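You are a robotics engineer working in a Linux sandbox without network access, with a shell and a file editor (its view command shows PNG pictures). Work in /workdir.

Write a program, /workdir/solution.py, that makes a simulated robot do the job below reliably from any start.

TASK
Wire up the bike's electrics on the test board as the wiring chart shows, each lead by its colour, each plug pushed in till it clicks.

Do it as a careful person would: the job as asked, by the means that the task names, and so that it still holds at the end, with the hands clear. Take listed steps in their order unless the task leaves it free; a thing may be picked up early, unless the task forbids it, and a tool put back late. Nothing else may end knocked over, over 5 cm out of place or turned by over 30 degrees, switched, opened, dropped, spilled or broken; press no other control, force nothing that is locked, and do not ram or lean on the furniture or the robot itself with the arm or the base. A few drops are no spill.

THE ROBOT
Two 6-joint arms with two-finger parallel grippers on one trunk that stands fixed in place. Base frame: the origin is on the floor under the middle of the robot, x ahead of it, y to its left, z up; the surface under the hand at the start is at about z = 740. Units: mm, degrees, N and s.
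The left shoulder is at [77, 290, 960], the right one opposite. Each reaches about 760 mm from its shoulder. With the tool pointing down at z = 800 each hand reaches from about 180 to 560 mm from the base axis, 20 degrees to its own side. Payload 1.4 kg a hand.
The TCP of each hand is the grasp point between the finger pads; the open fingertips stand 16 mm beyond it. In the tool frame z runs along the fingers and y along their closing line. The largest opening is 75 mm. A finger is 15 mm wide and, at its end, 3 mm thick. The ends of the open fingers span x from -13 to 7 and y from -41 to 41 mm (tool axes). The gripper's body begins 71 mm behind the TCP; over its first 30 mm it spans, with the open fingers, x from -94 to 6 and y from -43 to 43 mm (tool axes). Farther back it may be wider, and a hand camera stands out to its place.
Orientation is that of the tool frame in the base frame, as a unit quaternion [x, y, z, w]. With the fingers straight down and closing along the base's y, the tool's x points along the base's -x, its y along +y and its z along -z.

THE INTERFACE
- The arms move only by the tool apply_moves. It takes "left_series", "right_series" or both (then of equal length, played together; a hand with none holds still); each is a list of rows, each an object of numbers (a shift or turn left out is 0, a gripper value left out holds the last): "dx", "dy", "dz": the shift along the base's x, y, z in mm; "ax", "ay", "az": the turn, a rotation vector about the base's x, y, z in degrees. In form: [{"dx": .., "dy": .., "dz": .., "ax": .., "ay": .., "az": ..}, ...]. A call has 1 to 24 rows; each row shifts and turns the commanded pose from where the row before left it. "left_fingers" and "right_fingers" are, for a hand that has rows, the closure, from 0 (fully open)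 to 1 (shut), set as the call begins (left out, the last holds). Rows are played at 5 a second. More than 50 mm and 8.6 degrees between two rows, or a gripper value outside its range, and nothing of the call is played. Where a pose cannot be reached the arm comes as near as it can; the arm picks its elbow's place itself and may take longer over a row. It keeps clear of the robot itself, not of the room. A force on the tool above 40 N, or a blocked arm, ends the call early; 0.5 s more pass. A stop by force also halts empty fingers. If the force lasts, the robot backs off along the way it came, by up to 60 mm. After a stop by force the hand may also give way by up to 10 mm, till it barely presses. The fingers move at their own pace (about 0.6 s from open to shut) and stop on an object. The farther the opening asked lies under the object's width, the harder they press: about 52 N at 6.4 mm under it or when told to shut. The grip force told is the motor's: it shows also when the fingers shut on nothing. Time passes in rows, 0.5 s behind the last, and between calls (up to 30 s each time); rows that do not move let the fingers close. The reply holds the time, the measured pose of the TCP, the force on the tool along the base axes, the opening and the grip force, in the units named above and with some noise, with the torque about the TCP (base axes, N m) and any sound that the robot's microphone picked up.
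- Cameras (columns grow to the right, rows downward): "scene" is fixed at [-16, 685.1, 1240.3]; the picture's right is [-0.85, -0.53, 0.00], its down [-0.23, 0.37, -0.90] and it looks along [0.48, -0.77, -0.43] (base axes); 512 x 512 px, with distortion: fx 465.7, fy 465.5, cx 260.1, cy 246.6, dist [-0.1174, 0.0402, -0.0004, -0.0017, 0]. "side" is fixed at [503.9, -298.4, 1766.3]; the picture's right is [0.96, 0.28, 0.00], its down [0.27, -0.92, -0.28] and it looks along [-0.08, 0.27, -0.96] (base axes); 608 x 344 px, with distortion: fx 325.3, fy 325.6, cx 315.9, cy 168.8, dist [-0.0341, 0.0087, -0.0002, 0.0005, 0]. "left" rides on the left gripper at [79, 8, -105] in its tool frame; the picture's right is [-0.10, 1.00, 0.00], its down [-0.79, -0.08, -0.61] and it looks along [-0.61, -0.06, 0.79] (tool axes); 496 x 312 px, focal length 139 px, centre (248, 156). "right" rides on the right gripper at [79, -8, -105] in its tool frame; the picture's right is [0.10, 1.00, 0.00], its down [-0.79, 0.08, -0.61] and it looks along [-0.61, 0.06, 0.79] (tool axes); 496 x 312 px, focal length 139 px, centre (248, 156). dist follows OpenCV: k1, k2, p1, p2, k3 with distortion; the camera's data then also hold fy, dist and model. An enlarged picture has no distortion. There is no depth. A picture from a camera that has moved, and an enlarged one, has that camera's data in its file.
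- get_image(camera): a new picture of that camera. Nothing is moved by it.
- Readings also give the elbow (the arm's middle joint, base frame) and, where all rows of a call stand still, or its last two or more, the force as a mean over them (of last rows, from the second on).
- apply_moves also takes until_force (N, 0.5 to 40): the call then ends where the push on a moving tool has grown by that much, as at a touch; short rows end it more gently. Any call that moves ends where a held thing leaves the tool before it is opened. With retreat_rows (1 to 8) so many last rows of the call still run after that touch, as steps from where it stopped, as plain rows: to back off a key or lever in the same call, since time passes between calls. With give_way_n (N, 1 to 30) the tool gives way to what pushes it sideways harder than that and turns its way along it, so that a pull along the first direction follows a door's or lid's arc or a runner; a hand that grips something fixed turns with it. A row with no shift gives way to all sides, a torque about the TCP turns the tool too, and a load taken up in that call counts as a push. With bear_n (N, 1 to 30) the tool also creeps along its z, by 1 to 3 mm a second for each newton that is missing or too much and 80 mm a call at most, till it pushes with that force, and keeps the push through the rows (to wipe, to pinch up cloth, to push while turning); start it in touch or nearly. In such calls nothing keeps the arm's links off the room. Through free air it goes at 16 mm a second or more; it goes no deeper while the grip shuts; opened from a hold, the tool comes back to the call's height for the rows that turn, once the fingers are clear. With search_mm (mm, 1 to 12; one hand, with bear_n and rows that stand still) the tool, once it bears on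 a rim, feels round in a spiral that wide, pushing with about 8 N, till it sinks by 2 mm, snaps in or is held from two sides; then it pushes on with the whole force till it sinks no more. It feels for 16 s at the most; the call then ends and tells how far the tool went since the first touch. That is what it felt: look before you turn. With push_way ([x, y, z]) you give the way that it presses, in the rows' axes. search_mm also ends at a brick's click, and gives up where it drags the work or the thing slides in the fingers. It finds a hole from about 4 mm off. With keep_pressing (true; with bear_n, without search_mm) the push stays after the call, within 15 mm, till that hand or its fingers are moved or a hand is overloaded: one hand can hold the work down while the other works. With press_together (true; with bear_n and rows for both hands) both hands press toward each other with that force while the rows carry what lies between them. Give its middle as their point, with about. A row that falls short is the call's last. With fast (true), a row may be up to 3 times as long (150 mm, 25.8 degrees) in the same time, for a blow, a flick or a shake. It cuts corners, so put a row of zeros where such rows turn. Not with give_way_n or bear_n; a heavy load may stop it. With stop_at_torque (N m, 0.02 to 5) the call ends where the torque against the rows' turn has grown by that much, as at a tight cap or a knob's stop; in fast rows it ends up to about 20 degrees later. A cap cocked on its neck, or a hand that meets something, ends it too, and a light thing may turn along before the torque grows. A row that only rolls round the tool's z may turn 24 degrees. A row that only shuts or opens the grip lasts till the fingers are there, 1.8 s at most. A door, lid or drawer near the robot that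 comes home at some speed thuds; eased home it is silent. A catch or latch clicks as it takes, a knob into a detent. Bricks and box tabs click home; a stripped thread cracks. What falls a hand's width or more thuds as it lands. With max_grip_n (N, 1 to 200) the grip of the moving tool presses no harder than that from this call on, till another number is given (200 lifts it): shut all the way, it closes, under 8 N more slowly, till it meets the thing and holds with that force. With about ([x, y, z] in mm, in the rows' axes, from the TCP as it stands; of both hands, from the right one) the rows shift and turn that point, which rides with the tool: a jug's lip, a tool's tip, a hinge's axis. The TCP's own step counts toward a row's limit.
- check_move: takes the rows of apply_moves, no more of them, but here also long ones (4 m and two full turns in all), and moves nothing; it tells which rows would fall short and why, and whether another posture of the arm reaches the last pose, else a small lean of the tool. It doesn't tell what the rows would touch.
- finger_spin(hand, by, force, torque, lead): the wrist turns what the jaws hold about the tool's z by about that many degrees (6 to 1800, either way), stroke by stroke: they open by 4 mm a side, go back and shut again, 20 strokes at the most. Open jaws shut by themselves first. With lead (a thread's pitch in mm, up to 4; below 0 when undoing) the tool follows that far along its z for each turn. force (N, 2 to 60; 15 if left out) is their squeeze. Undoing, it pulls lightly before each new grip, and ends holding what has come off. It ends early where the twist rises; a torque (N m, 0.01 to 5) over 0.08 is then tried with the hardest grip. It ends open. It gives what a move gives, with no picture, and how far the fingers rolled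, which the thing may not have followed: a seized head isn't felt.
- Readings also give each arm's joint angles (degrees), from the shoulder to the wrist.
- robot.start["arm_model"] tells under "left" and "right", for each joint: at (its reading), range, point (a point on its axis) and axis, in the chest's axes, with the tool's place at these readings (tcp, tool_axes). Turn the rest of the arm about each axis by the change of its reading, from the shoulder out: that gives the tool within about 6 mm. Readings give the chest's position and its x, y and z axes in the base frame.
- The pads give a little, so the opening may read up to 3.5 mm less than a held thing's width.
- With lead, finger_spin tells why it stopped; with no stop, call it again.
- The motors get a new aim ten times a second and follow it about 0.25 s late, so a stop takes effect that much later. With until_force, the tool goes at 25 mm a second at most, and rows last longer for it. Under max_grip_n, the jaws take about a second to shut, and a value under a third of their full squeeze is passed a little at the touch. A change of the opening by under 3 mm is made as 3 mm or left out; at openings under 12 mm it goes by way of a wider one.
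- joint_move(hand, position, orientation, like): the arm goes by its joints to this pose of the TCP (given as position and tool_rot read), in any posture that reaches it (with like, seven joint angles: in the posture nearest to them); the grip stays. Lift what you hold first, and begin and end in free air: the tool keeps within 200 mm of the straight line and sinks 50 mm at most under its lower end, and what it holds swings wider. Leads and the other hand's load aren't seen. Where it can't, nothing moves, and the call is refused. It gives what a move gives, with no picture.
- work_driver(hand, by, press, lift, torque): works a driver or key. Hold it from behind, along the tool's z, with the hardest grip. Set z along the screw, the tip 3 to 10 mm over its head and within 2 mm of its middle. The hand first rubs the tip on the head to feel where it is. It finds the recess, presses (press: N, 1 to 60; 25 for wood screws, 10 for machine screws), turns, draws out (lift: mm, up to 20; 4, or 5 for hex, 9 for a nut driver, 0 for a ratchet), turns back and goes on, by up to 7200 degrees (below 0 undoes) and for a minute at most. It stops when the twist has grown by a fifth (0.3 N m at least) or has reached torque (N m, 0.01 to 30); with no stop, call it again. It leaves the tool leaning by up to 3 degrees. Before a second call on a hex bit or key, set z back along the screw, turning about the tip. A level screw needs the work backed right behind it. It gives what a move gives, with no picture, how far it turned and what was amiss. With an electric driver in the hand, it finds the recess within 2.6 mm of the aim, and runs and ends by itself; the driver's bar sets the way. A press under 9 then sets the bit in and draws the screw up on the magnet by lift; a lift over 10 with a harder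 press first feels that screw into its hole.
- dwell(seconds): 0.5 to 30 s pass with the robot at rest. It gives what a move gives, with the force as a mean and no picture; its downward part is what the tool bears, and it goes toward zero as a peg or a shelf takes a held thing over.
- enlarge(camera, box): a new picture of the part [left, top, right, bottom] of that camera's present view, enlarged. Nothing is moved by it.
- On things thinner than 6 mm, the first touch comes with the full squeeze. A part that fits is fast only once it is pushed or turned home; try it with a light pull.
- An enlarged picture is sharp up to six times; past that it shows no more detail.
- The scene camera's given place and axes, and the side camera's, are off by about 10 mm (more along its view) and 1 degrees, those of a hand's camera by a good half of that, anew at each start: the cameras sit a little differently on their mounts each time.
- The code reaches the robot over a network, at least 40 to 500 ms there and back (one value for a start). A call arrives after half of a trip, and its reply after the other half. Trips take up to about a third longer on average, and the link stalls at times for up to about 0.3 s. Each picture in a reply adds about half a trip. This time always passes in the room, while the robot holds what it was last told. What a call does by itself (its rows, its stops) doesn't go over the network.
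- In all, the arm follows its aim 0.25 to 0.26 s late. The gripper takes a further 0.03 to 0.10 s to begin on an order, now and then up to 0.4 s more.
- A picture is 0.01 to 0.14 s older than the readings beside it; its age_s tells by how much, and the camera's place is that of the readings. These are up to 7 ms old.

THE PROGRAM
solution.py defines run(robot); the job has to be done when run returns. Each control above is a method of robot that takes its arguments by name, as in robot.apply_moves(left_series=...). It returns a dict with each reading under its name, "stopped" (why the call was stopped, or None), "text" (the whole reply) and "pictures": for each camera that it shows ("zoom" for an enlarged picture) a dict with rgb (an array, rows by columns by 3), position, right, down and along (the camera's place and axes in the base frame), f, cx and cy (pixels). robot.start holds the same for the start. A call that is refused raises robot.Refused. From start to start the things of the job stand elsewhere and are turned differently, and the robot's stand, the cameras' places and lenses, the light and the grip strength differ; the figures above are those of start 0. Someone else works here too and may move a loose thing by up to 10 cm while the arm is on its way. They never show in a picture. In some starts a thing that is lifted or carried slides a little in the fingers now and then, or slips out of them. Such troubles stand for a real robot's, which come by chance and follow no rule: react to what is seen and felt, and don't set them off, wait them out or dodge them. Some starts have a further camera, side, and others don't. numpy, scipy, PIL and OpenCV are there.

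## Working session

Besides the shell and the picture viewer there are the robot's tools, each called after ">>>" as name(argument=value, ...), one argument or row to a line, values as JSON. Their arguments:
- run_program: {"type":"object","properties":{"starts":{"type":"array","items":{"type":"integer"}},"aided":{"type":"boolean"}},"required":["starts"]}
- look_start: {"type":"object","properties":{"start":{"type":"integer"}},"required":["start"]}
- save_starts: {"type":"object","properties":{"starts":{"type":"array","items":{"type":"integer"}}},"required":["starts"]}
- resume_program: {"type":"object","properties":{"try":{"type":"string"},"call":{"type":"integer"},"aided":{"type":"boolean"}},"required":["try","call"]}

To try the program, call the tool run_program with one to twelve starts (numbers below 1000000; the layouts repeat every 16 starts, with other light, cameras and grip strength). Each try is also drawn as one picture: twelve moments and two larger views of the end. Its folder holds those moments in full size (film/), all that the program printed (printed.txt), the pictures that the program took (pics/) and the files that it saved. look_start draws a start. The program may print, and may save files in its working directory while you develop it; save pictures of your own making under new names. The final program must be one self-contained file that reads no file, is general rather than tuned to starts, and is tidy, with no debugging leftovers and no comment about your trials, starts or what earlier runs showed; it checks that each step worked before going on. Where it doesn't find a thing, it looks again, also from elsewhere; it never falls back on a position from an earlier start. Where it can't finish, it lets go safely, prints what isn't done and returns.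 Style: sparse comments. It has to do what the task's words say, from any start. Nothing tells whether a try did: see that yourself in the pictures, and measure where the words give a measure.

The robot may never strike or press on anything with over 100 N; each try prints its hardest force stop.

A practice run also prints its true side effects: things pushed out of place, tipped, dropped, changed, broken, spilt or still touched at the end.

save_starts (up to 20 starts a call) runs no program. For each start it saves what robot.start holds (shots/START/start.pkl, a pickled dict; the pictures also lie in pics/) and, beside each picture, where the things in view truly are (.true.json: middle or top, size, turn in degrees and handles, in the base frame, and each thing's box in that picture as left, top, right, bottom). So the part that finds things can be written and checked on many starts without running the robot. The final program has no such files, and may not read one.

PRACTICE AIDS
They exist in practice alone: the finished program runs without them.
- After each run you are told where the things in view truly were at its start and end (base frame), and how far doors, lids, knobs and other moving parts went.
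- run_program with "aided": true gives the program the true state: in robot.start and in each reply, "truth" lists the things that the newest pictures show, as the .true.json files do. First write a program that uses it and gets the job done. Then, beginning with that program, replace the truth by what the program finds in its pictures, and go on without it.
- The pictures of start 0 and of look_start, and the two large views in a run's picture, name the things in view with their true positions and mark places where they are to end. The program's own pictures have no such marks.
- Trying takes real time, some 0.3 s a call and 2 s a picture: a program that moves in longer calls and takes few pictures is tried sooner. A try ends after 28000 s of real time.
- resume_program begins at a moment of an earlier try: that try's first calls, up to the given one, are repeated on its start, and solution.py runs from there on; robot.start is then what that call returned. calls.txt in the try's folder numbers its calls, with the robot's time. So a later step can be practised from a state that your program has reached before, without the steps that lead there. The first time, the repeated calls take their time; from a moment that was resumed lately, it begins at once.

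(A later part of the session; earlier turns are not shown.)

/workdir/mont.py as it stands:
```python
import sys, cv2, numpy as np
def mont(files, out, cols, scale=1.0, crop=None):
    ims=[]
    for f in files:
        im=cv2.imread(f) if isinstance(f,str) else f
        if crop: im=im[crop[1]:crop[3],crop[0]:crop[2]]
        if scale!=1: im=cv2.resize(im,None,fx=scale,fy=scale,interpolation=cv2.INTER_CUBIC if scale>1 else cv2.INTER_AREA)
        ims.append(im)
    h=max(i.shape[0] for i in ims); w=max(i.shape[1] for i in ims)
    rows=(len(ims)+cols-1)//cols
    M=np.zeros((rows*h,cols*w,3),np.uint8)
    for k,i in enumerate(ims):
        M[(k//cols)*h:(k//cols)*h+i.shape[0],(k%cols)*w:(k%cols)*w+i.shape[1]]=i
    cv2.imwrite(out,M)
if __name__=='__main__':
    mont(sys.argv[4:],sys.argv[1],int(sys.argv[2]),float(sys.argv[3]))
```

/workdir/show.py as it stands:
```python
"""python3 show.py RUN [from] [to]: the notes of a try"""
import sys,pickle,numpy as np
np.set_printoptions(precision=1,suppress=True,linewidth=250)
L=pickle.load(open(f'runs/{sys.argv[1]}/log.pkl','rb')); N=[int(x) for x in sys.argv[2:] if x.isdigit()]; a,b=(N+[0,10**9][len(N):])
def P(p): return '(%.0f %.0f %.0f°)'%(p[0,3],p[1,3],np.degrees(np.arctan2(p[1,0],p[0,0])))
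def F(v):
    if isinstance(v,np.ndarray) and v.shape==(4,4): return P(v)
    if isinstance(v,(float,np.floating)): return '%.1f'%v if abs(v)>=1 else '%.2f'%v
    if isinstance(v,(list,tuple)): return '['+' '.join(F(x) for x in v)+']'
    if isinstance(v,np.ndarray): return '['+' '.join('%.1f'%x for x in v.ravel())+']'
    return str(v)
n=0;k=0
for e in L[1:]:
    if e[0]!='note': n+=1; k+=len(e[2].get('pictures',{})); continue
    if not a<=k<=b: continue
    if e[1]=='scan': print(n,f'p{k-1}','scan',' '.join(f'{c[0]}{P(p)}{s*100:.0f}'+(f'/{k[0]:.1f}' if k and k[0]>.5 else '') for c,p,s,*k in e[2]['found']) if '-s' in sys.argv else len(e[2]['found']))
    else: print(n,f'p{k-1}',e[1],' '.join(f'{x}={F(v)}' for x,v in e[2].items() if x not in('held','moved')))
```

```bash
cd /workdir && ls && wc -l src/*.py && python3 show.py 046_start68 | grep -i depth
```

```text
aims.py
brief.py
cap.py
cap2.py
dev
errm.py
final.py
geo.pkl
geo.py
geo2.py
geo3.py
grab.py
kin.py
lib.py
mk.sh
mont.py
old
pics
pics.py
runs
sel.py
sel2.py
sfm.py
shots
show.py
solution.py
src
src_017
src_032
src_036
src_037
src_038
src_046
start0
state.py
state2.py
surv
t1.py
t10.py
t11.py
t12.py
t13.py
t14.py
t15.py
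t16.py
t17.py
t18.py
t19.py
t2.py
t20.py
t21.py
t22.py
t23.py
t24.py
t25.py
t26.py
t27.py
t28.py
t29.py
t3.py
t30.py
t31.py
t32.py
t33.py
t34.py
t35.py
t36.py
t37.py
t38.py
t39.py
t4.py
t40.py
t41.py
t5.py
t50.py
t51.py
t52.py
t53.py
t54.py
t55.py
t56.py
t57.py
t6.py
t60.py
t61.py
t62.py
t63.py
t64.py
t65.py
t66.py
t7.py
t70.py
t71.py
t72.py
t73.py
t74.py
t75.py
t76.py
t77.py
t78.py
t79.py
t8.py
t80.py
t81.py
t82.py
t83.py
t84.py
t85.py
t86.py
t87.py
t9.py
truecam.pkl
v
  239 src/10_base.py
  207 src/20_board.py
  316 src/30_plug.py
  185 src/40_arm.py
   90 src/50_survey.py
  320 src/60_hand.py
  382 src/70_job.py
 1739 total
426 p83 depth socket=9 share=1.0 off=[-0.6 -1.3 0.0 -1.2 -0.2 -0.5]
427 p84 depth socket=10 share=1.0 off=[-1.1 -1.6 0.0 -0.5 -0.4 0.1]
428 p85 depth socket=11 share=1.0 off=[-0.8 -1.3 -0.0 0.2 0.0 0.4]
429 p86 depth socket=12 share=1.0 off=[-1.1 -1.5 -0.0 1.1 0.3 0.3]
430 p87 depth socket=13 share=1.0 off=[-2.6 0.1 -0.0 -1.5 -0.2 -0.3]
432 p88 depth socket=6 share=1.0 off=[-1.1 1.4 0.0 -2.3 -0.4 -0.4]
433 p89 depth socket=7 share=0.89 off=[-0.1 2.0 0.0 -1.7 0.2 -0.2]
434 p90 depth socket=8 share=1.0 off=[-0.6 2.0 -0.0 2.2 0.1 0.8]
435 p91 depth socket=9 share=1.0 off=[-0.3 2.0 0.0 -0.6 -0.2 0.1]
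436 p92 depth socket=10 share=1.0 off=[-0.3 1.9 0.0 1.6 -0.2 0.8]
438 p93 depth socket=3 share=1.0 off=[-1.1 1.2 0.0 -2.2 -0.7 -0.0]
439 p94 depth socket=4 share=0.69 off=[-0.9 1.2 0.0 -2.8 -0.6 0.1]
440 p95 depth socket=5 share=0.93 off=[-0.5 1.7 -0.0 0.2 0.0 0.3]
441 p96 depth socket=6 share=1.0 off=[-0.3 1.6 0.0 -0.4 -0.3 -0.1]
442 p97 depth socket=7 share=1.0 off=[0.8 1.3 0.0 0.9 0.8 1.4]
445 p98 depth socket=0 share=0.48 off=[-0.9 -1.4 0.0 -3.6 -0.3 -0.9]
446 p99 depth socket=1 share=1.0 off=[-1.3 -1.1 -0.0 -0.2 0.1 0.1]
447 p100 depth socket=2 share=0.98 off=[-1.7 -1.1 -0.0 -0.7 0.4 0.4]
448 p101 depth socket=3 share=1.0 off=[-2.3 -0.6 -0.0 -2.0 0.1 -0.2]
```

```bash
cd /workdir && cat src/70_job.py
```

```text
BENCH_BOX = [100, 0, 396, 186]
LANE = 95.
MOVES = 90
GROUPS = [range(0, 4), range(3, 8), range(6, 11), range(9, 14)]


class Bench(Hands):
    """Keeps track of the loose plugs, the cords and the free room."""

    def __init__(self, robot):
        super().__init__(robot)
        self.loose, self.missed, self.looked = [], [], None
        self.map = {name: np.zeros(MAP_POINTS.shape[:2], np.float32) for name in COLOURS + ['mat']}

    def sockets_of(self, colour):
        return [i for i, name in enumerate(self.chart) if name == colour]

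    def open_sockets(self, colour):
        return [i for i in self.sockets_of(colour) if i not in self.filled]

    def open_colours(self):
        return [colour for colour in COLOURS if self.open_sockets(colour)]

    def plugs_of(self, colour, sure=.4):
        plugs = sorted([p for p in self.loose if p.colour == colour and p.score > sure], key=lambda p: -p.score)
        return plugs[:len(self.open_sockets(colour))]

    def side_arm(self, y):
        working = [arm for arm in self.arms if arm not in self.parked]
        return working[0] if len(working) == 1 and working[0].side * y > -70 else self.arms[int(y < 0)]

    def scan(self, y, back=150., height=190., arm=None):
        """Looks down on the bench and renews what is known of that part."""
        ends = self.world.sockets()[[-1, 0], 1]
        y = np.clip(y, ends[0] + 50, ends[1] + 20)
        arm = arm or self.side_arm(y)
        self.use(arm)
        arm.travel(arm.within_reach(tool([self.world.board[0] - back, y, BENCH + height], 0, 5)), opening=75)
        view, board = arm.look(BENCH_BOX), inverse(self.world.frame())
        maps, seen = bench_map(view, self.world, 2.)
        seen &= np.abs(MAP_POINTS[..., 1] - apply(board, view.camera[:3, 3])[1]) < 260
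        for name, layer in maps.items():
            self.map[name][seen] = layer[seen]
        covered = cv2.erode(seen.astype(np.uint8), disc(14))

        def in_view(plug):
            return on_map(covered, apply(board, plug.pose[:3, 3])) > 0

        found = find_plugs(view, self.world, self.open_colours())
        kept = [plug for plug in self.loose if not in_view(plug)]
        self.loose = kept + [plug for plug in found if in_view(plug) or all(distance(plug.pose, old.pose) > 25 for old in kept)]
        self.looked = view.camera[1, 3]
        note('scan', found=[(p.colour, p.pose, p.score, max(p.cover, p.crowding)) for p in found])

    def search(self, colour):
        """The loose plugs of a lead, freshly seen; looks from more and more places till they are found."""
        known = [plug.pose[1, 3] for plug in self.plugs_of(colour, .3)] or self.world.sockets()[self.sockets_of(colour), 1]
        near = np.mean(known)
        looks = [(near, 150, 190), (near + 60, 220, 170), (near - 60, 100, 160)]
        looks += [(y, back, 190) for back in (130, 240) for y in self.world.sockets()[[1, 5, 8, 12], 1]]
        for number, look in enumerate(looks):
            self.scan(*look)
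            plugs = self.plugs_of(colour, .6 if number < 2 else .4)
            if len(plugs) == len(self.open_sockets(colour)) or (plugs and number):
                break
        return plugs

    def trail(self, colour, plug):
        """The cord behind a plug, in the board's frame."""
        tail = inverse(self.world.frame()) @ plug @ pose(TAIL, turn('z', 180))
        return [tail] + follow_cord(self.map[colour], tail[:3, 3], heading(tail[:3, 0]))

    def bend(self, plug):
        """The side to which a lead curves from this plug on, 1 for the left. It lies flat again only if that is kept."""
        turning = wrap(np.diff([heading(step[:3, 0]) for step in self.trail(plug.colour, plug.pose)])).sum()
        for other in self.plugs_of(plug.colour):
            turning -= 70 * np.sign(np.cross(plug.pose[:3, 0] + other.pose[:3, 0], other.pose[:3, 3] - plug.pose[:3, 3])[2])
        return 1 if turning < 0 else -1

    def free_spot(self, colour, y, suits, partner=None, side=0, angles=(0,)):
        """The best bare place near y for a plug of a lifted lead, on one side of the lane where its partner is."""
        frame = self.world.frame()
        bare = (cv2.GaussianBlur(self.map['mat'], (0, 0), .8) > .5) | (cv2.dilate(self.map[colour], disc(4)) > .5)
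        room = ndimage.minimum_filter1d(cv2.distanceTransform(bare.astype(np.uint8), cv2.DIST_L2, 3), 45, axis=0, origin=10)[::12, ::4]
        depth, places = -MAP_POINTS[::12, ::4, 0], apply(frame, MAP_POINTS[::12, ::4] + BODY[2] * UP)
        cost = np.abs(places[..., 1] - y) + .8 * np.abs(depth - LANE) + 9 * np.maximum(36 - room, 0) + 20 * np.maximum(20 - room, 0)
        cost += 1e4 * ((depth < 78) | (places[..., 0] < 365))
        cost += sum(80 * np.exp(-(np.linalg.norm(places - old[:3, 3], axis=-1) / 60) ** 2) for old in self.missed)
        if partner is not None:
            apart = side * (places[..., 1] - partner)
            cost += 12 * np.clip(60 - apart, 0, 120) + 1e4 * ((np.abs(apart) < 32) | (np.abs(apart) > 220))
        for angle in angles:
            left = cost.copy()
            for _ in range(60):
                i, j = np.unravel_index(left.argmin(), left.shape)
                spot = pose(places[i, j], turn('z', self.world.facing + angle))
                if left[i, j] < 1e4 and suits(spot):
                    note('spot', cost=left[i, j], spot=spot)
                    return spot
                left[max(i - 1, 0):i + 2, max(j - 3, 0):j + 4] = np.inf
        return None

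    def check(self):
        """Looks along the board for plugs that have come out. Returns the sockets whose plugs stand out beyond their neighbours."""
        self.rig.popped, shortfalls = False, collections.defaultdict(list)
        for group in GROUPS[::self.side_arm(0).side]:
            sockets, y = sorted(self.filled.intersection(group)), self.world.sockets()[group, 1].mean()
            if not sockets:
                continue
            arm, depths = self.side_arm(y), {}
            self.use(arm)
            arm.travel(arm.within_reach(tool([self.world.board[0] - 66, y, BENCH + 150], 0, 28)), opening=75, still=3)
            for socket in sockets:
                plug, share = self.seated_plug(arm.look_at(self.home(socket)[:3, 3], 28), socket)
                note('depth', socket=socket, share=share, off=None if plug is None else difference(plug, self.home(socket)))
                if plug is not None:
                    depths[socket] = apply(inverse(self.home(socket)), plug[:3, 3])[0]
            for socket in depths if len(depths) > 2 else ():
                shortfalls[socket].append(np.median(list(depths.values())) - depths[socket])
        return sorted(socket for socket, short in shortfalls.items() if np.mean(short) > 1.5)


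class Wiring(Bench):
    """Decides which plug goes where next, and keeps at it till the board matches the chart."""

    def __init__(self, robot):
        super().__init__(robot)
        self.served, self.current, self.proud = {}, None, []
        self.setbacks, self.restarts, self.pressed, self.balks = (collections.Counter() for _ in range(4))

    def burial(self, first, later):
        """How much a lead, once plugged in, will be in the way of another that is still loose."""
        a, b = self.world.sockets()[self.sockets_of(first)]
        depth = 35 + .43 * np.sqrt(CORD ** 2 - (a - b) @ (a - b))
        t = np.linspace(-1, 1, 161)[:, None]
        cord = (a + b) / 2 + t * (a - b) / 2 - depth * np.sqrt(1 - np.abs(t) ** 1.5) * way(self.world.facing)
        near = [np.exp(-(np.linalg.norm((cord - p.pose[:3, 3])[:, :2], axis=1).min() / 35) ** 2) for p in self.plugs_of(later)]
        trails = [step[:2, 3] for p in self.plugs_of(later) for step in self.trail(later, p.pose)]
        gaps = np.linalg.norm(apply(inverse(self.world.frame()), cord)[:, None, :2] - np.reshape(trails, (-1, 2)), axis=-1)
        return sum(near) + 2 * min(near, default=0) + np.exp(-(gaps.min(initial=99) / 20) ** 2)

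    def next_colour(self):
        """A lead that was begun goes first and a troublesome one waits; else the order that buries the least."""
        def rank(colour):
            return (self.setbacks[colour] + 2 * self.restarts[colour]) // 6, colour != self.current, len(self.open_sockets(colour))

        colours = sorted(self.open_colours(), key=rank)
        if rank(colours[0])[1:] != (True, 2):
            return colours[0]
        burial = {pair: self.burial(*pair) for pair in itertools.permutations(colours, 2)}
        orders = (order for order in itertools.permutations(colours) if rank(order[0]) == rank(colours[0]))
        return min(orders, key=lambda order: sum(burial[pair] for pair in itertools.combinations(order, 2)))[0]

    def lands(self, arm, load, spot, takers):
        return any(self.can_take(taker, spot) for taker in takers) and self.landing(arm, load, spot) is not None

    def plan(self, arm, colour, side):
        """For a lead that is lifted whole: the socket for the held plug, None if the other arm must go on, and the spot for the other."""
        ys = self.world.sockets()[:, 1]
        first, second = self.sockets_of(colour)[::-side]
        if arm in self.served[first]:
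            lane, y, takers = ys[first], ys[first] + np.clip(ys[second] - ys[first], -95, 95), self.served[second]
        else:
            first, lane, y, takers = None, None, 40. * side - 60. * arm.side, [other for other in self.arms if other is not arm]
        if abs(y - self.looked) > 130:
            self.scan(y, arm=arm)
        spot = self.free_spot(colour, y, lambda spot: self.lands(arm, whole_lead(arm, side), spot, takers), lane, side)
        note('plan', colour=colour, hand=arm.hand, socket=first, spot=spot, side=side)
        if spot is None:
            raise Trouble(f'there is no room for the {colour} lead')
        return first, spot

    def put_down(self, arm, colour, side=0):
        """Lays the held plug on a bare place near by, if so wished on one side of its partner."""
        ahead, y = way(self.world.facing), arm.tool[1, 3]
        gap = (self.world.frame()[:3, 3] - apply(arm.tool @ self.held, PIN_TIP)) @ ahead
        if gap < 15:
            arm.move(shifted(arm.tool, (gap - 25) * ahead), pace=8)
        lanes = [self.world.sockets()[i, 1] for i in self.sockets_of(colour) if i in self.filled]
        partner = next(iter(lanes + [plug.pose[1, 3] for plug in self.plugs_of(colour)]), None)
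        if partner is not None:
            side = side or np.sign(y - partner)
            y = partner + side * np.clip(side * (y - partner), 85, 130)
        spot = self.free_spot(colour, y, lambda spot: self.can_take(arm, spot), partner, side, (0, -35 * arm.side))
        note('put', colour=colour, spot=spot)
        if spot is None:
            raise Trouble(f'there is no room to lay the {colour} plug down')
        self.lay_down(arm, spot)
        self.loose.append(Plug(colour, spot, .5))

    def cord_grips(self, colour, plugs):
        """Places where the cord can be pinched, best first, each with the length of the lead's longer part."""
        frame, grips = self.world.frame(), []
        clearest = MAP_POINTS.reshape(-1, 3)[(cv2.blur(self.map[colour], (3, 3)) * cv2.blur(self.map['mat'], (41, 41))).argmax()]
        starts = [plug.pose for plug in plugs] or [frame @ pose(clearest, turn('z', angle)) @ pose(-TAIL, np.eye(3)) for angle in range(0, 360, 90)]
        cords = np.max([self.map[name] for name in COLOURS], 0)
        beside = patch(np.arange(-12, 13, 2), np.r_[-16:-5:2, 6:17:2], 0)
        for start in starts:
            for k, cord in enumerate(self.trail(colour, start)[4:-1], 4):
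                length = 25 + max(6 * k, CORD - 6 * k)
                near = on_map(cords, apply(cord, beside)).mean() + .3 * (1 - on_map(self.map['mat'], apply(cord, beside)).mean())
                if on_map(self.map[colour], cord[:3, 3]) > .3 and (frame @ cord)[0, 3] > 265:
                    grips.append((8 * near - length / 100, frame @ cord, length))
        return [grip[1:] for grip in sorted(grips, key=lambda grip: grip[0]) if self.untried(grip[1], 1)]

    def untried(self, place, allowed):
        return sum(distance(place, old) < 12 for old in self.missed) < allowed

    def tug(self, colour, plugs):
        """Lifts a lead by its cord when neither plug can be gripped, and lands one of them in the open."""
        for cord, length in self.cord_grips(colour, plugs)[:60:2]:
            arms = sorted(self.arms, key=lambda arm: -arm.side * cord[1, 3])
            senses = sorted([cord, cord @ nudge([0, 0, 0, 0, 0, 180])], key=lambda sense: -sense[0, 0])
            holds = (hold for hold in itertools.product(arms, senses, (20., 35.)) if self.can_take(*hold[:2], bite=0, tilt=hold[2]))
            arm, cord, tilt = next(holds, (None,) * 3)
            load = Load(TOE, length, 20., 0.)
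            spot = arm and self.free_spot(colour, cord[1, 3], lambda spot: self.lands(arm, load, spot, self.arms))
            if spot is not None:
                note('tug', colour=colour, hand=arm.hand, cord=cord, length=length, tilt=tilt, spot=spot)
                self.use(arm)
                self.missed.append(cord)
                self.pinch(arm, colour, cord, tilt)
                self.loose = [other for other in self.loose if other.colour != colour] + [Plug(colour, spot, .5)]
                self.hoist(arm, load, cord[:3, 3], spot)
                side = np.sign(arm.chain.point[0, 1] - spot[1, 3])
                arm.travel(arm.within_reach(tool([spot[0, 3] - 40, spot[1, 3] + 110 * side, BENCH + 50], 0, 20)), pace=25)
                self.let_go(arm)
                return
        self.missed = []
        ahead = way(self.world.facing)
        for plug, arm in itertools.product(plugs, self.arms):
            gap = (self.world.frame()[:3, 3] - plug.pose[:3, 3]) @ ahead
            place = pose(plug.pose[:3, 3] + min(gap - 24, 22) * ahead, turn('z', self.world.facing))
            if 15 < gap < 80 and self.can_take(arm, place, bite=0):
                note('rake', colour=colour, hand=arm.hand, place=place)
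                self.use(arm)
                return self.rake(arm, place)
        raise Trouble(f'the {colour} lead cannot be got at')

    def choose(self, colour, plugs):
        """The plug that is best taken, the arm for it and the side of the lead's other end; None if no plug can be taken."""
        sockets, options = self.open_sockets(colour), []
        for plug, arm in itertools.product(plugs, self.arms if len(sockets) == 2 else self.served[sockets[0]]):
            hemmed = max(plug.cover, plug.crowding)
            if hemmed < 2.5 + self.setbacks[colour] / 2 and self.untried(plug.pose, 2) and self.can_take(arm, plug.pose):
                side = self.bend(plug) * (-1) ** (self.restarts[colour] // 2)
                cost = hemmed - plug.score - plug.pose[0, 0] - arm.side * plug.pose[1, 3] / 300 + 2 * (not self.untried(plug.pose, 1))
                if len(sockets) == 2:
                    cost += 2 * (arm not in self.served[sockets[side > 0]]) + .25 * side * arm.side
                options.append((cost, plug, arm, side))
        return min(options, key=lambda option: option[0])[1:] if options else None

    def take_out(self, socket):
        note('unplug', colour=self.chart[socket], socket=socket)
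        self.unplug(self.served[socket][0], socket)
        self.put_down(self.served[socket][0], self.chart[socket])

    def make_way(self, socket):
        """Takes out one end of each lead that runs across the front of a socket; it goes back in afterward."""
        for first, second in map(self.sockets_of, COLOURS):
            if first < socket < second and self.filled >= {first, second}:
                self.scan(self.world.sockets()[first, 1])
                self.take_out(first)

    def restart(self, colour):
        """Unplugs a lead whose loose end cannot be got at, so that it can be lifted whole again."""
        socket, = self.filled.intersection(self.sockets_of(colour))
        self.restarts[colour] += 1
        self.setbacks[colour] = 0
        self.take_out(socket)

    def advance(self, colour):
        """One move toward having this lead plugged in."""
        sockets = self.open_sockets(colour)
        for socket in sockets:
            if self.balks[socket] >= 3:
                self.balks[socket] = self.setbacks[colour] = 0
                self.make_way(socket)
        plugs = self.search(colour)
        choice = self.choose(colour, plugs)
        if len(sockets) == 1 and (choice is None or self.setbacks[colour] >= 3):
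            return self.restart(colour)
        if choice is None or self.setbacks[colour] % 5 == 4:
            self.tug(colour, plugs)
            self.setbacks[colour] += 1
            return
        plug, arm, side = choice
        self.use(arm)
        socket, spot = self.plan(arm, colour, side) if len(sockets) == 2 else (sockets[0], None)
        note('take', colour=colour, hand=arm.hand, plug=plug.pose, socket=socket)
        self.missed.append(plug.pose)
        firm = self.pick(arm, plug, self.setbacks[colour])
        self.missed.pop()
        self.loose = [other for other in self.loose if other.colour != colour]
        if spot is not None:
            foot = next((other for other in plugs if other is not plug), plug)
            self.loose.append(Plug(colour, spot, .5))
            self.hoist(arm, whole_lead(arm, side), apply(foot.pose, PIN_TIP / 2), spot)
        if socket is None or not firm:
            self.put_down(arm, colour, -side * (spot is not None))
        if socket is not None:
            if not firm or not self.plug_in(arm, socket):
                self.balks[socket] += firm
                raise Trouble(f'the {colour} plug did not go in')
            self.setbacks[colour], self.missed = 0, []

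    def reseat(self, socket):
        """Pushes a plug that stands out; if that was tried, a cord may be pinched behind it."""
        self.current = self.chart[socket]
        self.pressed[socket] += 1
        note('press', socket=socket)
        if self.pressed[socket] == 2:
            self.scan(self.world.sockets()[socket, 1])
            self.take_out(socket)
            self.make_way(socket)
        else:
            self.press_home(self.served[socket][0], socket)

    def recover(self, colour):
        """Lays down what is held and frees the hands."""
        for arm in self.arms:
            if arm not in self.parked:
                with contextlib.suppress(Trouble):
                    if self.held is not None and self.open_sockets(colour):
                        self.still_holds(arm)
                        self.put_down(arm, colour)
                with contextlib.suppress(Trouble):
                    if arm.tool[2, 3] < BENCH + 65:
                        self.let_go(arm)
                    elif arm.opening < 20:
                        arm.grip(OPENING)
        self.held = None

    def prepare(self):
        self.chart = self.survey()
        for socket, hole in enumerate(self.world.sockets()):
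            arms = sorted(self.arms, key=lambda arm: -arm.side * hole[1])
            self.served[socket] = [arm for arm in arms if self.serves(arm, socket)] or arms[:1]
        for y in self.world.sockets()[[11, 7, 2], 1]:
            self.scan(y)

    def work(self):
        self.prepare()
        for _ in range(MOVES):
            try:
                if self.rig.popped or not self.open_colours():
                    self.proud = self.check()
                    if not self.open_colours():
                        due = [socket for socket in self.proud if self.pressed[socket] < 3]
                        if not due:
                            break
                        for socket in due:
                            self.reseat(socket)
                        continue
                self.current = self.next_colour()
                self.advance(self.current)
            except Trouble as trouble:
                note('trouble', colour=self.current, text=str(trouble))
                self.setbacks[self.current] += 1
                self.recover(self.current)


def run(robot):
    job = Wiring(robot)
    try:
        job.work()
    except Trouble as trouble:
        print('Stopped:', trouble)
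    for arm in job.arms:
        with contextlib.suppress(Trouble):
            if job.chart is not None:
                job.park(arm)
    if job.chart is None:
        print('Not done: no lead is plugged in.')
    elif job.open_colours():
        print('Not done:', ', '.join(job.open_colours()))
    elif job.proud:
        print('Not pushed fully home:', ', '.join(job.chart[socket] for socket in job.proud))
    else:
        print('All leads are plugged in.')
```

```bash
cd /workdir && python3 show.py 046_start68 | grep -v depth | tail -60 | cut -c1-220; cat sel2.py; cat t87.py
```

```text
283 p60 try socket=3 aim=[0 0] clicked=True
288 p61 scan 5
288 p61 take colour=orange hand=right plug=(382 -56 -6°) socket=6
290 p62 close colour=orange plug=(383 -57 -8°) share=1.0 crowding=0.00
294 p63 touch colour=orange toe=-0.02 pitch=0.69 rise=-0.19 share=1.0 off=[0.3 -0.9 0.0] plug=(384 -58 -8°)
295 p63 shut opening=12.0
300 p64 sight socket=6 holes=[4 5 8] shift=[0.1 -0.1 -0.0]
308 p64 probe now=[8.0 -0.7 1.3]
309 p64 push now=[11.6 0.4 0.7] clicked=True stopped=None
309 p64 try socket=6 aim=[0 0] clicked=True
313 p65 scan 3
315 p66 scan 4
317 p67 scan 2
317 p67 spot cost=92.9 spot=(387 108 1°)
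317 p67 plan colour=white hand=right socket=4 spot=(387 108 1°) side=1
317 p67 take colour=white hand=right plug=(399 -28 9°) socket=4
318 p67 resync gap=[-0.9 -5.9 -5.9 -0.7 0.3 -0.3]
320 p68 close colour=white plug=(399 -29 9°) share=0.97 crowding=0.00
325 p69 touch colour=white toe=0.19 pitch=0.74 rise=0.30 share=0.97 off=[-2.2 -0.6 -0.1] plug=(398 -28 9°)
326 p69 shut opening=12.0
328 p69 hoisted opening=12.0 hook=[407.8 -31.7 1209.5] hand=right
329 p69 hanging opening=12.0 hook=[428.8 109.1 1210.7] hand=right
330 p69 landed opening=12.0 spot=(387 108 1°) hand=right
331 p69 resync gap=[5.4 6.3 5.9 0.7 -0.7 -0.5]
335 p70 sight socket=4 holes=[5] shift=[-0.0 -0.2 0.2]
343 p70 probe now=[7.5 -2.0 1.2]
344 p70 push now=[11.6 -0.8 0.2] clicked=True stopped=None
344 p70 try socket=4 aim=[0 0] clicked=True
349 p71 scan 3
349 p71 take colour=white hand=left plug=(395 104 13°) socket=0
351 p72 close colour=white plug=(396 102 14°) share=1.0 crowding=0.00
355 p73 touch colour=white toe=0.22 pitch=0.80 rise=0.65 share=0.97 off=[0.4 1.5 -0.3] plug=(396 103 14°)
356 p73 shut opening=12.0
361 p74 sight socket=0 holes=[0] shift=[0.0 -0.3 -0.3]
368 p74 probe now=[7.7 1.3 0.7]
369 p74 push now=[11.1 0.7 -0.3] clicked=True stopped=None
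369 p74 try socket=0 aim=[0 0] clicked=True
374 p75 scan 2
374 p75 spot cost=13.5 spot=(390 -140 1°)
374 p75 plan colour=red hand=right socket=8 spot=(390 -140 1°) side=1
374 p75 take colour=red hand=right plug=(408 -258 -12°) socket=8
376 p76 close colour=red plug=(409 -260 -13°) share=1.0 crowding=0.00
381 p77 touch colour=red toe=0.11 pitch=0.77 rise=-0.31 share=0.94 off=[-2.1 -0.1 -0.1] plug=(410 -259 -13°)
382 p77 shut opening=12.0
384 p77 hoisted opening=12.0 hook=[425.9 -213.3 1215.7] hand=right
385 p77 hanging opening=12.0 hook=[435.4 -130.7 1214.6] hand=right
386 p77 landed opening=12.0 spot=(390 -140 1°) hand=right
390 p78 sight socket=8 holes=[] shift=[0.0 0.0 0.0]
397 p78 probe now=[6.4 -1.0 1.4]
398 p78 push now=[10.8 -0.1 0.5] clicked=True stopped=None
398 p78 try socket=8 aim=[0 0] clicked=True
402 p79 scan 1
402 p79 take colour=red hand=right plug=(389 -152 10°) socket=5
404 p80 close colour=red plug=(391 -153 9°) share=1.0 crowding=0.00
408 p81 touch colour=red toe=-0.22 pitch=0.79 rise=-0.77 share=0.94 off=[1.9 -0.2 0.2] plug=(391 -154 9°)
409 p81 shut opening=12.0
414 p82 sight socket=5 holes=[] shift=[-0.0 -0.0 0.0]
421 p82 probe now=[6.1 -1.3 1.0]
422 p82 push now=[9.4 -0.3 -0.2] clicked=True stopped=None
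422 p82 try socket=5 aim=[0 0] clicked=True
"""python3 sel2.py cols scale RUN:i,j RUN:k ..."""
import sys,glob,cv2
from mont import mont
cols=int(sys.argv[1]); sc=float(sys.argv[2]); ims=[]
for spec in sys.argv[3:]:
    d,idx=spec.split(':')
    if '_' not in d: a,b=d.split('/'); d=f'{int(a):03d}_start{b}'
    fs=[f for f in sorted(glob.glob(f'runs/{d}/pics/*.png'),key=lambda f:int(f.split('/')[-1].split('_')[0])) if '/000_' not in f]
    for k in map(int,idx.split(',')):
        im=cv2.imread(fs[k])
        if im.shape[1]==496: im=im[::-1,::-1].copy()
        cv2.putText(im,d.split('start')[1]+':'+str(k),(4,22),0,.7,(0,255,255),2); ims.append(im)
mont(ims,'v/a.png',cols,sc)
"""last close-ups of sockets 9, 11, 12, 13 per start"""
import pickle,sys,glob,cv2,numpy as np
from mont import mont
ims=[]
for d in sorted(glob.glob(f'runs/{sys.argv[1]}_start*')):
    L=pickle.load(open(d+'/log.pkl','rb')); k=0; last={}
    for e in L[1:]:
        if e[0]!='note': k+=len(e[2].get('pictures',{})); continue
        if e[1]=='depth': last[e[2]['socket']]=(k-1,e[2]['off'],e[2]['share'])
    fs=[f for f in sorted(glob.glob(d+'/pics/*.png'),key=lambda f:int(f.split('/')[-1].split('_')[0])) if '/000_' not in f]
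    print(d[-2:],[(s,round(last[s][1][0],1),round(last[s][2],1)) for s in (9,10,11,12,13)].__repr__().replace('np.float64',''))
    for s in (9,11,12,13):
        im=cv2.imread(fs[last[s][0]])[::-1,::-1][40:270,130:370].copy(); cv2.putText(im,f'{d[-2:]}:{s}',(4,26),0,.9,(0,255,255),2); ims.append(im)
mont(ims,'v/a.png',12,.58)
```

```bash
cd /workdir && cat src/60_hand.py
```

```text
TILT, BITE, OPENING, HOVER = 35., -7., 25., 45.
CLEARANCE = 80.
DIP = .06
SOCKET_BOX = [168, 85, 328, 186]
# Points of the fingers' front edges, the gripper's body and its camera (tool frame).
GRIPPER = np.array([[x, side * y, z] for side in (-1, 1) for x, y, z in
                    ((6, 16, 16), (-7, 16, 16), (-25, 20, -2), (-50, 28, -27), (-94, 43, -71), (6, 43, -71), (-94, 45, -110), (95, 25, -110))])
# What hangs from the fingers: the point of the tool that it hangs from, its length down to the pin, the tool's tilt when low,
# and how far to the left of the hand its end comes to lie.
Load = collections.namedtuple('Load', 'hook length tilt drift')


def over(thing, height=0., bite=BITE, tilt=TILT):
    """The tool's pose with its toes beside a plug or cord on the bench."""
    hand = tool([0, 0, 0], heading(thing[:3, 0]), tilt)
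    return shifted(hand, np.r_[apply(thing, [bite, 0, 0])[:2], BENCH + height] - hand[:3, :3] @ TOE)


def rocking(peak, first, last, yaw):
    """Loads for a firm push that rocks a plug from one pitch to another, so that it cannot stay cocked."""
    t = np.linspace(0, 1, 13)
    firm, rest = np.c_[np.full(13, peak), first + (last - first) * t, yaw * np.sin(3 * np.pi * t)], [2, 0, 0]
    force, pitch, yaw = np.r_[np.linspace(rest, firm[0], 5)[2:-1], firm, np.linspace(firm[-1], rest, 8)[1:]].T
    return np.c_[force, 1 + .28 * np.maximum(force - 10, 0), pitch, yaw]


PROBE = [(force, .4 * force + min(force, 2.5), -.12 * force, 0) for force in (1, 2, 4, 6, 8, 10)]
PUSHES = [rocking(24, 1, -4.5, .8), rocking(26, 3, -7, 2.5), rocking(27, -7, 3, -2.5)]
PULL = [(force, back, 0, 0) for force, back in ((4, 2), (8, 4), (12, 6), (16, 9), (20, 12), (20, 15), (15, 18), (10, 21), (5, 24), (0, 27))]
LYING = pose([0, 0, BENCH + BODY[2]], np.eye(3))
HELD = inverse(over(LYING)) @ LYING


def whole_lead(arm, side):
    return Load(apply(HELD, TAIL - [7, 0, 0]), CORD + 10, TILT, 10 - 10 * side + 8 * arm.side)


class Hands(Station):
    """Takes plugs and cords up, lays them down and plugs them in."""

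    def __init__(self, robot):
        super().__init__(robot)
        self.chart, self.filled, self.held = None, set(), None

    def clear(self, hand):
        x, y, z = apply(inverse(self.world.frame()) @ hand, GRIPPER).T
        return not (((x > -12) & (z < 18)) | ((x > -4) & (z < 58)) | ((x > 22) & (z < 200)) | (y < 15 - SOCKETS[-1] / 2 - WALL_GAP)).any()

    def can_take(self, arm, thing, **grasp):
        return self.clear(over(thing, **grasp)) and arm.reaches(over(thing, **grasp), over(thing, HOVER + 25, **grasp))

    def facing(self, hole, gap, held):
        """The tool's pose with the held plug's pin that far in front of a hole."""
        tip = pose(hole - gap * way(self.world.facing), turn('z', self.world.facing))
        return tip @ pose(-PIN_TIP, np.eye(3)) @ inverse(held)

    def home(self, socket):
        """The pose of a plug that is pushed home."""
        return pose(self.world.sockets()[socket], turn('z', self.world.facing)) @ pose([-BODY[0], 0, 0], np.eye(3))

    def serves(self, arm, socket):
        hole = self.world.sockets()[socket]
        return arm.reaches(self.facing(hole, -35, HELD), shifted(self.facing(hole, 60, HELD), 35 * UP))

    def recognise(self, arm, colour, plug):
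        """Looks closely at a plug from above it."""
        view = arm.look_at(plug[:3, 3], 32)
        seen, share = settle_on(view, colour, plug, 7.)
        if share < .7:
            others = [(p.pose, p.score) for p in find_plugs(view, self.world, [colour]) if distance(p.pose, plug) < 40]
            seen, share = max(others + [(seen, share)], key=lambda pair: pair[1])
        note('close', colour=colour, plug=seen, share=share, moved=difference(seen, plug), crowding=max(clutter(view, colour, seen)))
        if share < .45:
            raise Trouble(f'no {colour} plug there')
        return Plug(colour, seen, share, *clutter(view, colour, seen))

    def hover(self, arm, plug):
        for _ in range(3):
            arm.travel(over(plug.pose, HOVER), opening=OPENING, still=2)
            before, plug = plug, self.recognise(arm, plug.colour, plug.pose)
            change = difference(plug.pose, before.pose)
            if not self.can_take(arm, plug.pose):
                break
            if np.linalg.norm(change[:2]) < 15 and abs(change[5]) < 15:
                return plug
        raise Trouble(f'the {plug.colour} plug lies otherwise than expected')

    def touch_down(self, arm, plug, setbacks):
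        """Sets the toes on the bench beside a plug. Returns its pose and whether it lies well for a grip."""
        colour, guess, bite = plug.colour, plug.pose, BITE
        arm.move(over(guess, 18), pace=15)
        for tolerance in (3.5, 4.2, 5.):
            arm.settle(over(guess, 18, bite), 1.5)
            arm.alight(over(guess, -4.5, bite))
            toe = apply(arm.tool, TOE)[2]
            view = arm.look_at(apply(arm.tool, HELD[:3, 3]), 22)
            seen, share = fit_between_fingers(view, colour, guess, toe)
            if share < .5 and plug.score > .7:
                seen, share = shifted(guess, UP * min(toe - BENCH, 1)), .5
            pitch, rise = np.degrees(seen[2, 0]) + .8, seen[2, 3] - BODY[2] - .5 - toe
            flat = -3 < pitch < 6 and abs(rise) < 2 and share > .6 and abs(seen[2, 1]) < .25
            if flat:
                seen, share = fit_plug([view], colour, seen, lying(toe, .15), 3.)
            off = (over(seen)[:3, 3] - arm.tool[:3, 3]) @ guess[:3, :3]
            note('touch', colour=colour, toe=toe - BENCH, pitch=pitch, rise=rise, share=share, off=off, plug=seen)
            if share < .4 or toe > BENCH + 6.5 or rise < -5.5:
                break
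            if flat and abs(toe - BENCH) < 3.2:
                self.world.touches.append((arm.geometry, arm.read, arm.q))
            if abs(off[0]) < tolerance and abs(off[1]) < 4.5:
                if caught(view, colour) > 1 + setbacks // 6:
                    raise Trouble(f'another cord lies between the fingers and the {colour} plug')
                return seen, -16 < pitch < 8 and -4.5 < rise < 5.5
            guess, bite = seen, BITE - 1 - np.clip(.35 * off[0], -3.5, 2)
            self.rig.play({arm: [shifted(arm.aim, 23 * UP)]}, pace=12)
        raise Trouble(f'the fingers did not get down beside the {colour} plug')

    def close_on(self, arm, plug):
        arm.grip(0)
        note('shut', opening=arm.opening)
        if not 10.5 < arm.opening < 13.6:
            raise Trouble('the fingers did not close on the plug alone')
        held = inverse(arm.tool) @ plug
        self.held = pose(held[:3, 3] * [1, 0, 1], turn('y', np.degrees(np.arctan2(-held[2, 0], held[0, 0]))))

    def pick(self, arm, plug, setbacks):
        """Takes a plug. Tells whether that hold will do for plugging in."""
        plug = self.hover(arm, plug)
        if plug.cover > 1 + setbacks // 6 or plug.crowding > 1.2 + setbacks:
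            raise Trouble(f'something lies on or beside the {plug.colour} plug')
        seen, firm = self.touch_down(arm, plug, setbacks)
        height = arm.tool[2, 3]
        self.close_on(arm, seen)
        firm &= arm.tool[2, 3] < height + 3
        arm.move(shifted(arm.tool, 30 * UP - 10 * seen[:3, 0]), pace=15, still=0)
        self.still_holds(arm)
        return firm

    def pinch(self, arm, colour, cord, tilt):
        """Takes a cord where it lies on the bench."""
        arm.travel(over(cord, HOVER, 0, tilt), opening=OPENING - 3, still=2)
        view = arm.look_at(cord[:3, 3], 32)
        across = np.arange(-14, 14.1, .5)
        line = showing(view, colour, cord, patch((-4, 0, 4), across, 0)).reshape(3, -1).mean(0)
        line = ndimage.uniform_filter1d(line, 7) * (1 - (across / 30) ** 2)
        note('cord', colour=colour, cord=cord, best=line.max(), shift=across[line.argmax()])
        if line.max() < .4:
            raise Trouble(f'no {colour} cord there')
        cord = cord @ pose([0, across[line.argmax()], 0], np.eye(3))
        arm.move(over(cord, 16, 0, tilt), pace=15)
        arm.settle(over(cord, 16, 0, tilt), 1.5)
        arm.alight(over(cord, -5, 0, tilt))
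        arm.grip(0)
        note('shut', opening=arm.opening)
        if arm.opening > 5:
            raise Trouble(f'the fingers did not close on the {colour} cord alone')
        arm.move(shifted(arm.tool, 25 * UP), pace=12, still=0)

    def rake(self, arm, place):
        """Draws whatever lies in front of a place away from the board with the fingertips."""
        arm.travel(over(place, HOVER + 15, 0), opening=8, still=2)
        arm.move(over(place, 16, 0), pace=12)
        arm.settle(over(place, 16, 0), 1.5)
        arm.alight(over(place, 1, 0))
        arm.glide(shifted(arm.tool, -70 * place[:3, 0]), pace=6)
        arm.move(shifted(arm.tool, 50 * UP), pace=12, still=0)

    def still_holds(self, arm):
        if not 10.5 < arm.opening < 13.6:
            self.held = None
            raise Trouble('the plug slipped from the fingers')

    def let_go(self, arm):
        back = -unit(arm.tool[:3, 2] * [1, 1, 0] + 1e-6)
        self.held = None
        arm.grip(max(OPENING, arm.opening + 8))
        arm.move(shifted(arm.tool, 20 * UP + 4 * back), shifted(arm.tool, 50 * UP + 10 * back), pace=15, still=0)

    def lay_down(self, arm, spot):
        arm.travel(shifted(over(spot, 35), -25 * spot[:3, 0]), pace=25, still=0)
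        arm.move(over(spot, 14), pace=12)
        arm.alight(over(spot, 1))
        self.let_go(arm)

    def landing(self, arm, load, spot):
        """The way that lays a hanging plug on a spot, pin toward the board, and its cord behind it; None if there is none."""
        foot, back = apply(spot, PIN_TIP + [8, -load.drift, -BODY[2]]), -way(self.world.facing)

        def stations(*steps):
            return [arm.aloft(load, foot + far * back + (load.length + high) * UP) for far, high in steps]

        descent = stations((-12, CLEARANCE), (0, 0))
        if arm.reaches(*descent):
            for far in (170, 150, 130, 115, 100):
                run = max(far - 10, 120)
                drag = stations((.55 * far, -.45 * run), (far, -run))
                if arm.reaches(*drag[::-1]):
                    return descent + drag
        return None

    def hoist(self, arm, load, foot, spot):
        """Lifts a load clear of all other cords, straight above its foot, and lands it on a spot."""
        start, path = apply(arm.tool, load.hook), self.landing(arm, load, spot)
        if path is None:
            raise Trouble('the place for the lead is out of reach')
        top = np.array([np.clip(foot[0], 340, self.world.board[0] - 60), foot[1], BENCH + load.length + CLEARANCE])
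        arm.sweep([arm.within_reach(arm.aloft(load, start + k * (top - start))) for k in (.3, .55, .8, 1)])
        note('hoisted', opening=arm.opening, hook=apply(arm.tool, load.hook), hand=arm.hand)
        if self.held is not None:
            self.still_holds(arm)
        arm.sweep(path[:1])
        note('hanging', opening=arm.opening, hook=apply(arm.tool, load.hook), hand=arm.hand)
        arm.sweep(path[1:])
        note('landed', opening=arm.opening, spot=spot, hand=arm.hand)
        if self.held is not None:
            self.still_holds(arm)

    def sight(self, arm, socket):
        """Brings the held plug before a socket and returns where that is."""
        hole = self.world.sockets()[socket]
        arm.travel(shifted(self.facing(hole, 60, self.held), 25 * UP), pace=25, still=0)
        arm.move(self.facing(hole, 30, self.held), pace=15)
        self.still_holds(arm)
        arm.settle(self.facing(hole, 28, self.held), tries=1)
        view = arm.look(SOCKET_BOX)
        self.world.sight(view, 6, self.filled)
        self.world.fit()
        note('sight', socket=socket, holes=list(view.holes), shift=self.world.locate(view, socket) - hole, held=self.held)
        return self.world.locate(view, socket)

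    def drive(self, arm, hole, pushes):
        """Pushes a plug that has entered its socket, bearing down the more the hand rides up. Tells if it clicked."""
        pin, ahead, start = apply(self.held, PIN_TIP), way(self.world.facing), arm.read
        first, dip = apply(arm.tool, pin) - hole, DIP
        for loads in pushes:
            clicked = arm.push(start, pin, ahead, loads, dip)
            now = apply(arm.tool, pin) - hole
            note('push', now=now, clicked=clicked, stopped=self.rig.reading['stopped'])
            if clicked:
                return True
            if max(first @ ahead, now @ ahead + 1) < 4:
                break
            dip = np.clip(.03 + .035 * now[2], -.1, .22)
        return False

    def plug_in(self, arm, socket):
        """Feels the held plug into a socket and pushes it home. Tells if it clicked."""
        hole, held = self.sight(arm, socket), self.held
        pin, ahead = apply(held, PIN_TIP), way(self.world.facing)
        hits = 0
        for number, (left, up) in enumerate(((0, 0), (0, 2), (0, -2), (2, 0), (-2, 0), (0, 4))):
            aim = hole + left * way(self.world.facing + 90) + up * UP
            arm.move(self.facing(aim, 12, held), pace=10)
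            arm.settle(self.facing(aim, 11, held))
            for gap in (7.5, 4.5, 1.5, -1.5):
                arm.glide(self.facing(aim, gap, held))
            clicked = arm.push(arm.aim, pin, ahead, PROBE, DIP)
            reached = apply(arm.tool, pin) - hole
            depth, astray = reached @ ahead, np.linalg.norm(reached) > 15
            note('probe', now=reached)
            if not clicked and not astray and depth > (2.3 if number == 0 else .5):
                clicked, hits = self.drive(arm, aim, PUSHES), hits + 1
            note('try', socket=socket, aim=(left, up), clicked=clicked)
            if clicked:
                self.filled.add(socket)
                self.let_go(arm)
                return True
            self.still_holds(arm)
            if astray or depth < -3 or hits == 2:
                break
        arm.move(self.facing(hole, 25, held), pace=10)
        return False

    def seated_plug(self, view, socket):
        """The plug in a socket and how well it fits; if the hole shows instead, the socket is taken for empty."""
        hole, home = self.world.sockets()[socket], self.home(socket)
        spots = find_holes(view, HOLE_RADIUS * view.scale(hole) * np.array([.7, .85, 1]))
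        if len(spots) and np.linalg.norm(spots - view.project(hole), axis=1).min() < 4 * view.scale(hole):
            note('empty', socket=socket)
            self.filled.discard(socket)
            return None, 0.
        return fit_plug([view], self.chart[socket], home, seated_in(home), 4.)

    def take_seated(self, arm, socket):
        """Grips a plug in its socket."""
        def beside(plug, back):
            return plug @ inverse(HELD) @ pose([0, 0, -back], np.eye(3))

        self.use(arm)
        plug = self.home(socket)
        arm.travel(beside(plug, 60), opening=OPENING + 3, still=0)
        arm.move(beside(plug, 28), pace=15)
        seen, share = self.seated_plug(arm.look_at(plug[:3, 3], 26), socket)
        note('seated', socket=socket, share=share, off=None if seen is None else difference(seen, plug))
        if seen is None:
            raise Trouble(f'the {self.chart[socket]} plug has come out')
        if share > .5:
            plug = shifted(plug, seen[:3, 3] - plug[:3, 3])
        arm.glide(beside(plug, 0), pace=7)
        arm.settle(beside(plug, 0))
        self.close_on(arm, plug)

    def press_home(self, arm, socket):
        self.take_seated(arm, socket)
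        self.drive(arm, self.world.sockets()[socket], PUSHES[:1])
        self.let_go(arm)

    def unplug(self, arm, socket):
        self.take_seated(arm, socket)
        pin, ahead, popped = apply(self.held, PIN_TIP), way(self.world.facing), self.rig.popped
        arm.push(arm.read, pin, -ahead, PULL)
        note('pulled', now=apply(arm.tool, pin) - self.world.sockets()[socket], heard=self.rig.heard, opening=arm.opening)
        if (apply(arm.tool, pin) - self.world.sockets()[socket]) @ ahead > -4 or not 10.5 < arm.opening < 13.6:
            self.rig.popped = True
            self.let_go(arm)
            raise Trouble(f'the {self.chart[socket]} plug did not come out')
        self.rig.popped = popped
        self.filled.discard(socket)
```

```bash
cd /workdir && python3 show.py 046_start68 | grep -n "green\|socket=13" | cut -c1-200; python3 sel2.py 3 1.0 46/68:85,86,87
```

```text
79:203 p48 plan colour=green hand=right socket=11 spot=(395 -488 1°) side=-1
80:203 p48 take colour=green hand=right plug=(348 -68 -13°) socket=11
81:205 p49 close colour=green plug=(350 -70 -16°) share=1.0 crowding=0.00
82:209 p50 touch colour=green toe=0.41 pitch=0.72 rise=-0.38 share=0.84 off=[-1.4 -3.7 -0.5] plug=(350 -71 -16°)
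92:231 p52 take colour=green hand=right plug=(391 -470 -9°) socket=13
93:233 p53 close colour=green plug=(392 -471 -11°) share=1.0 crowding=0.00
94:238 p54 touch colour=green toe=-0.11 pitch=0.83 rise=-0.19 share=0.94 off=[-0.6 1.6 0.2] plug=(394 -471 -11°)
96:244 p55 sight socket=13 holes=[] shift=[0.0 0.0 0.0]
99:252 p55 try socket=13 aim=[0 0] clicked=True
178:430 p87 depth socket=13 share=1.0 off=[-2.6 0.1 -0.0 -1.5 -0.2 -0.3]
```

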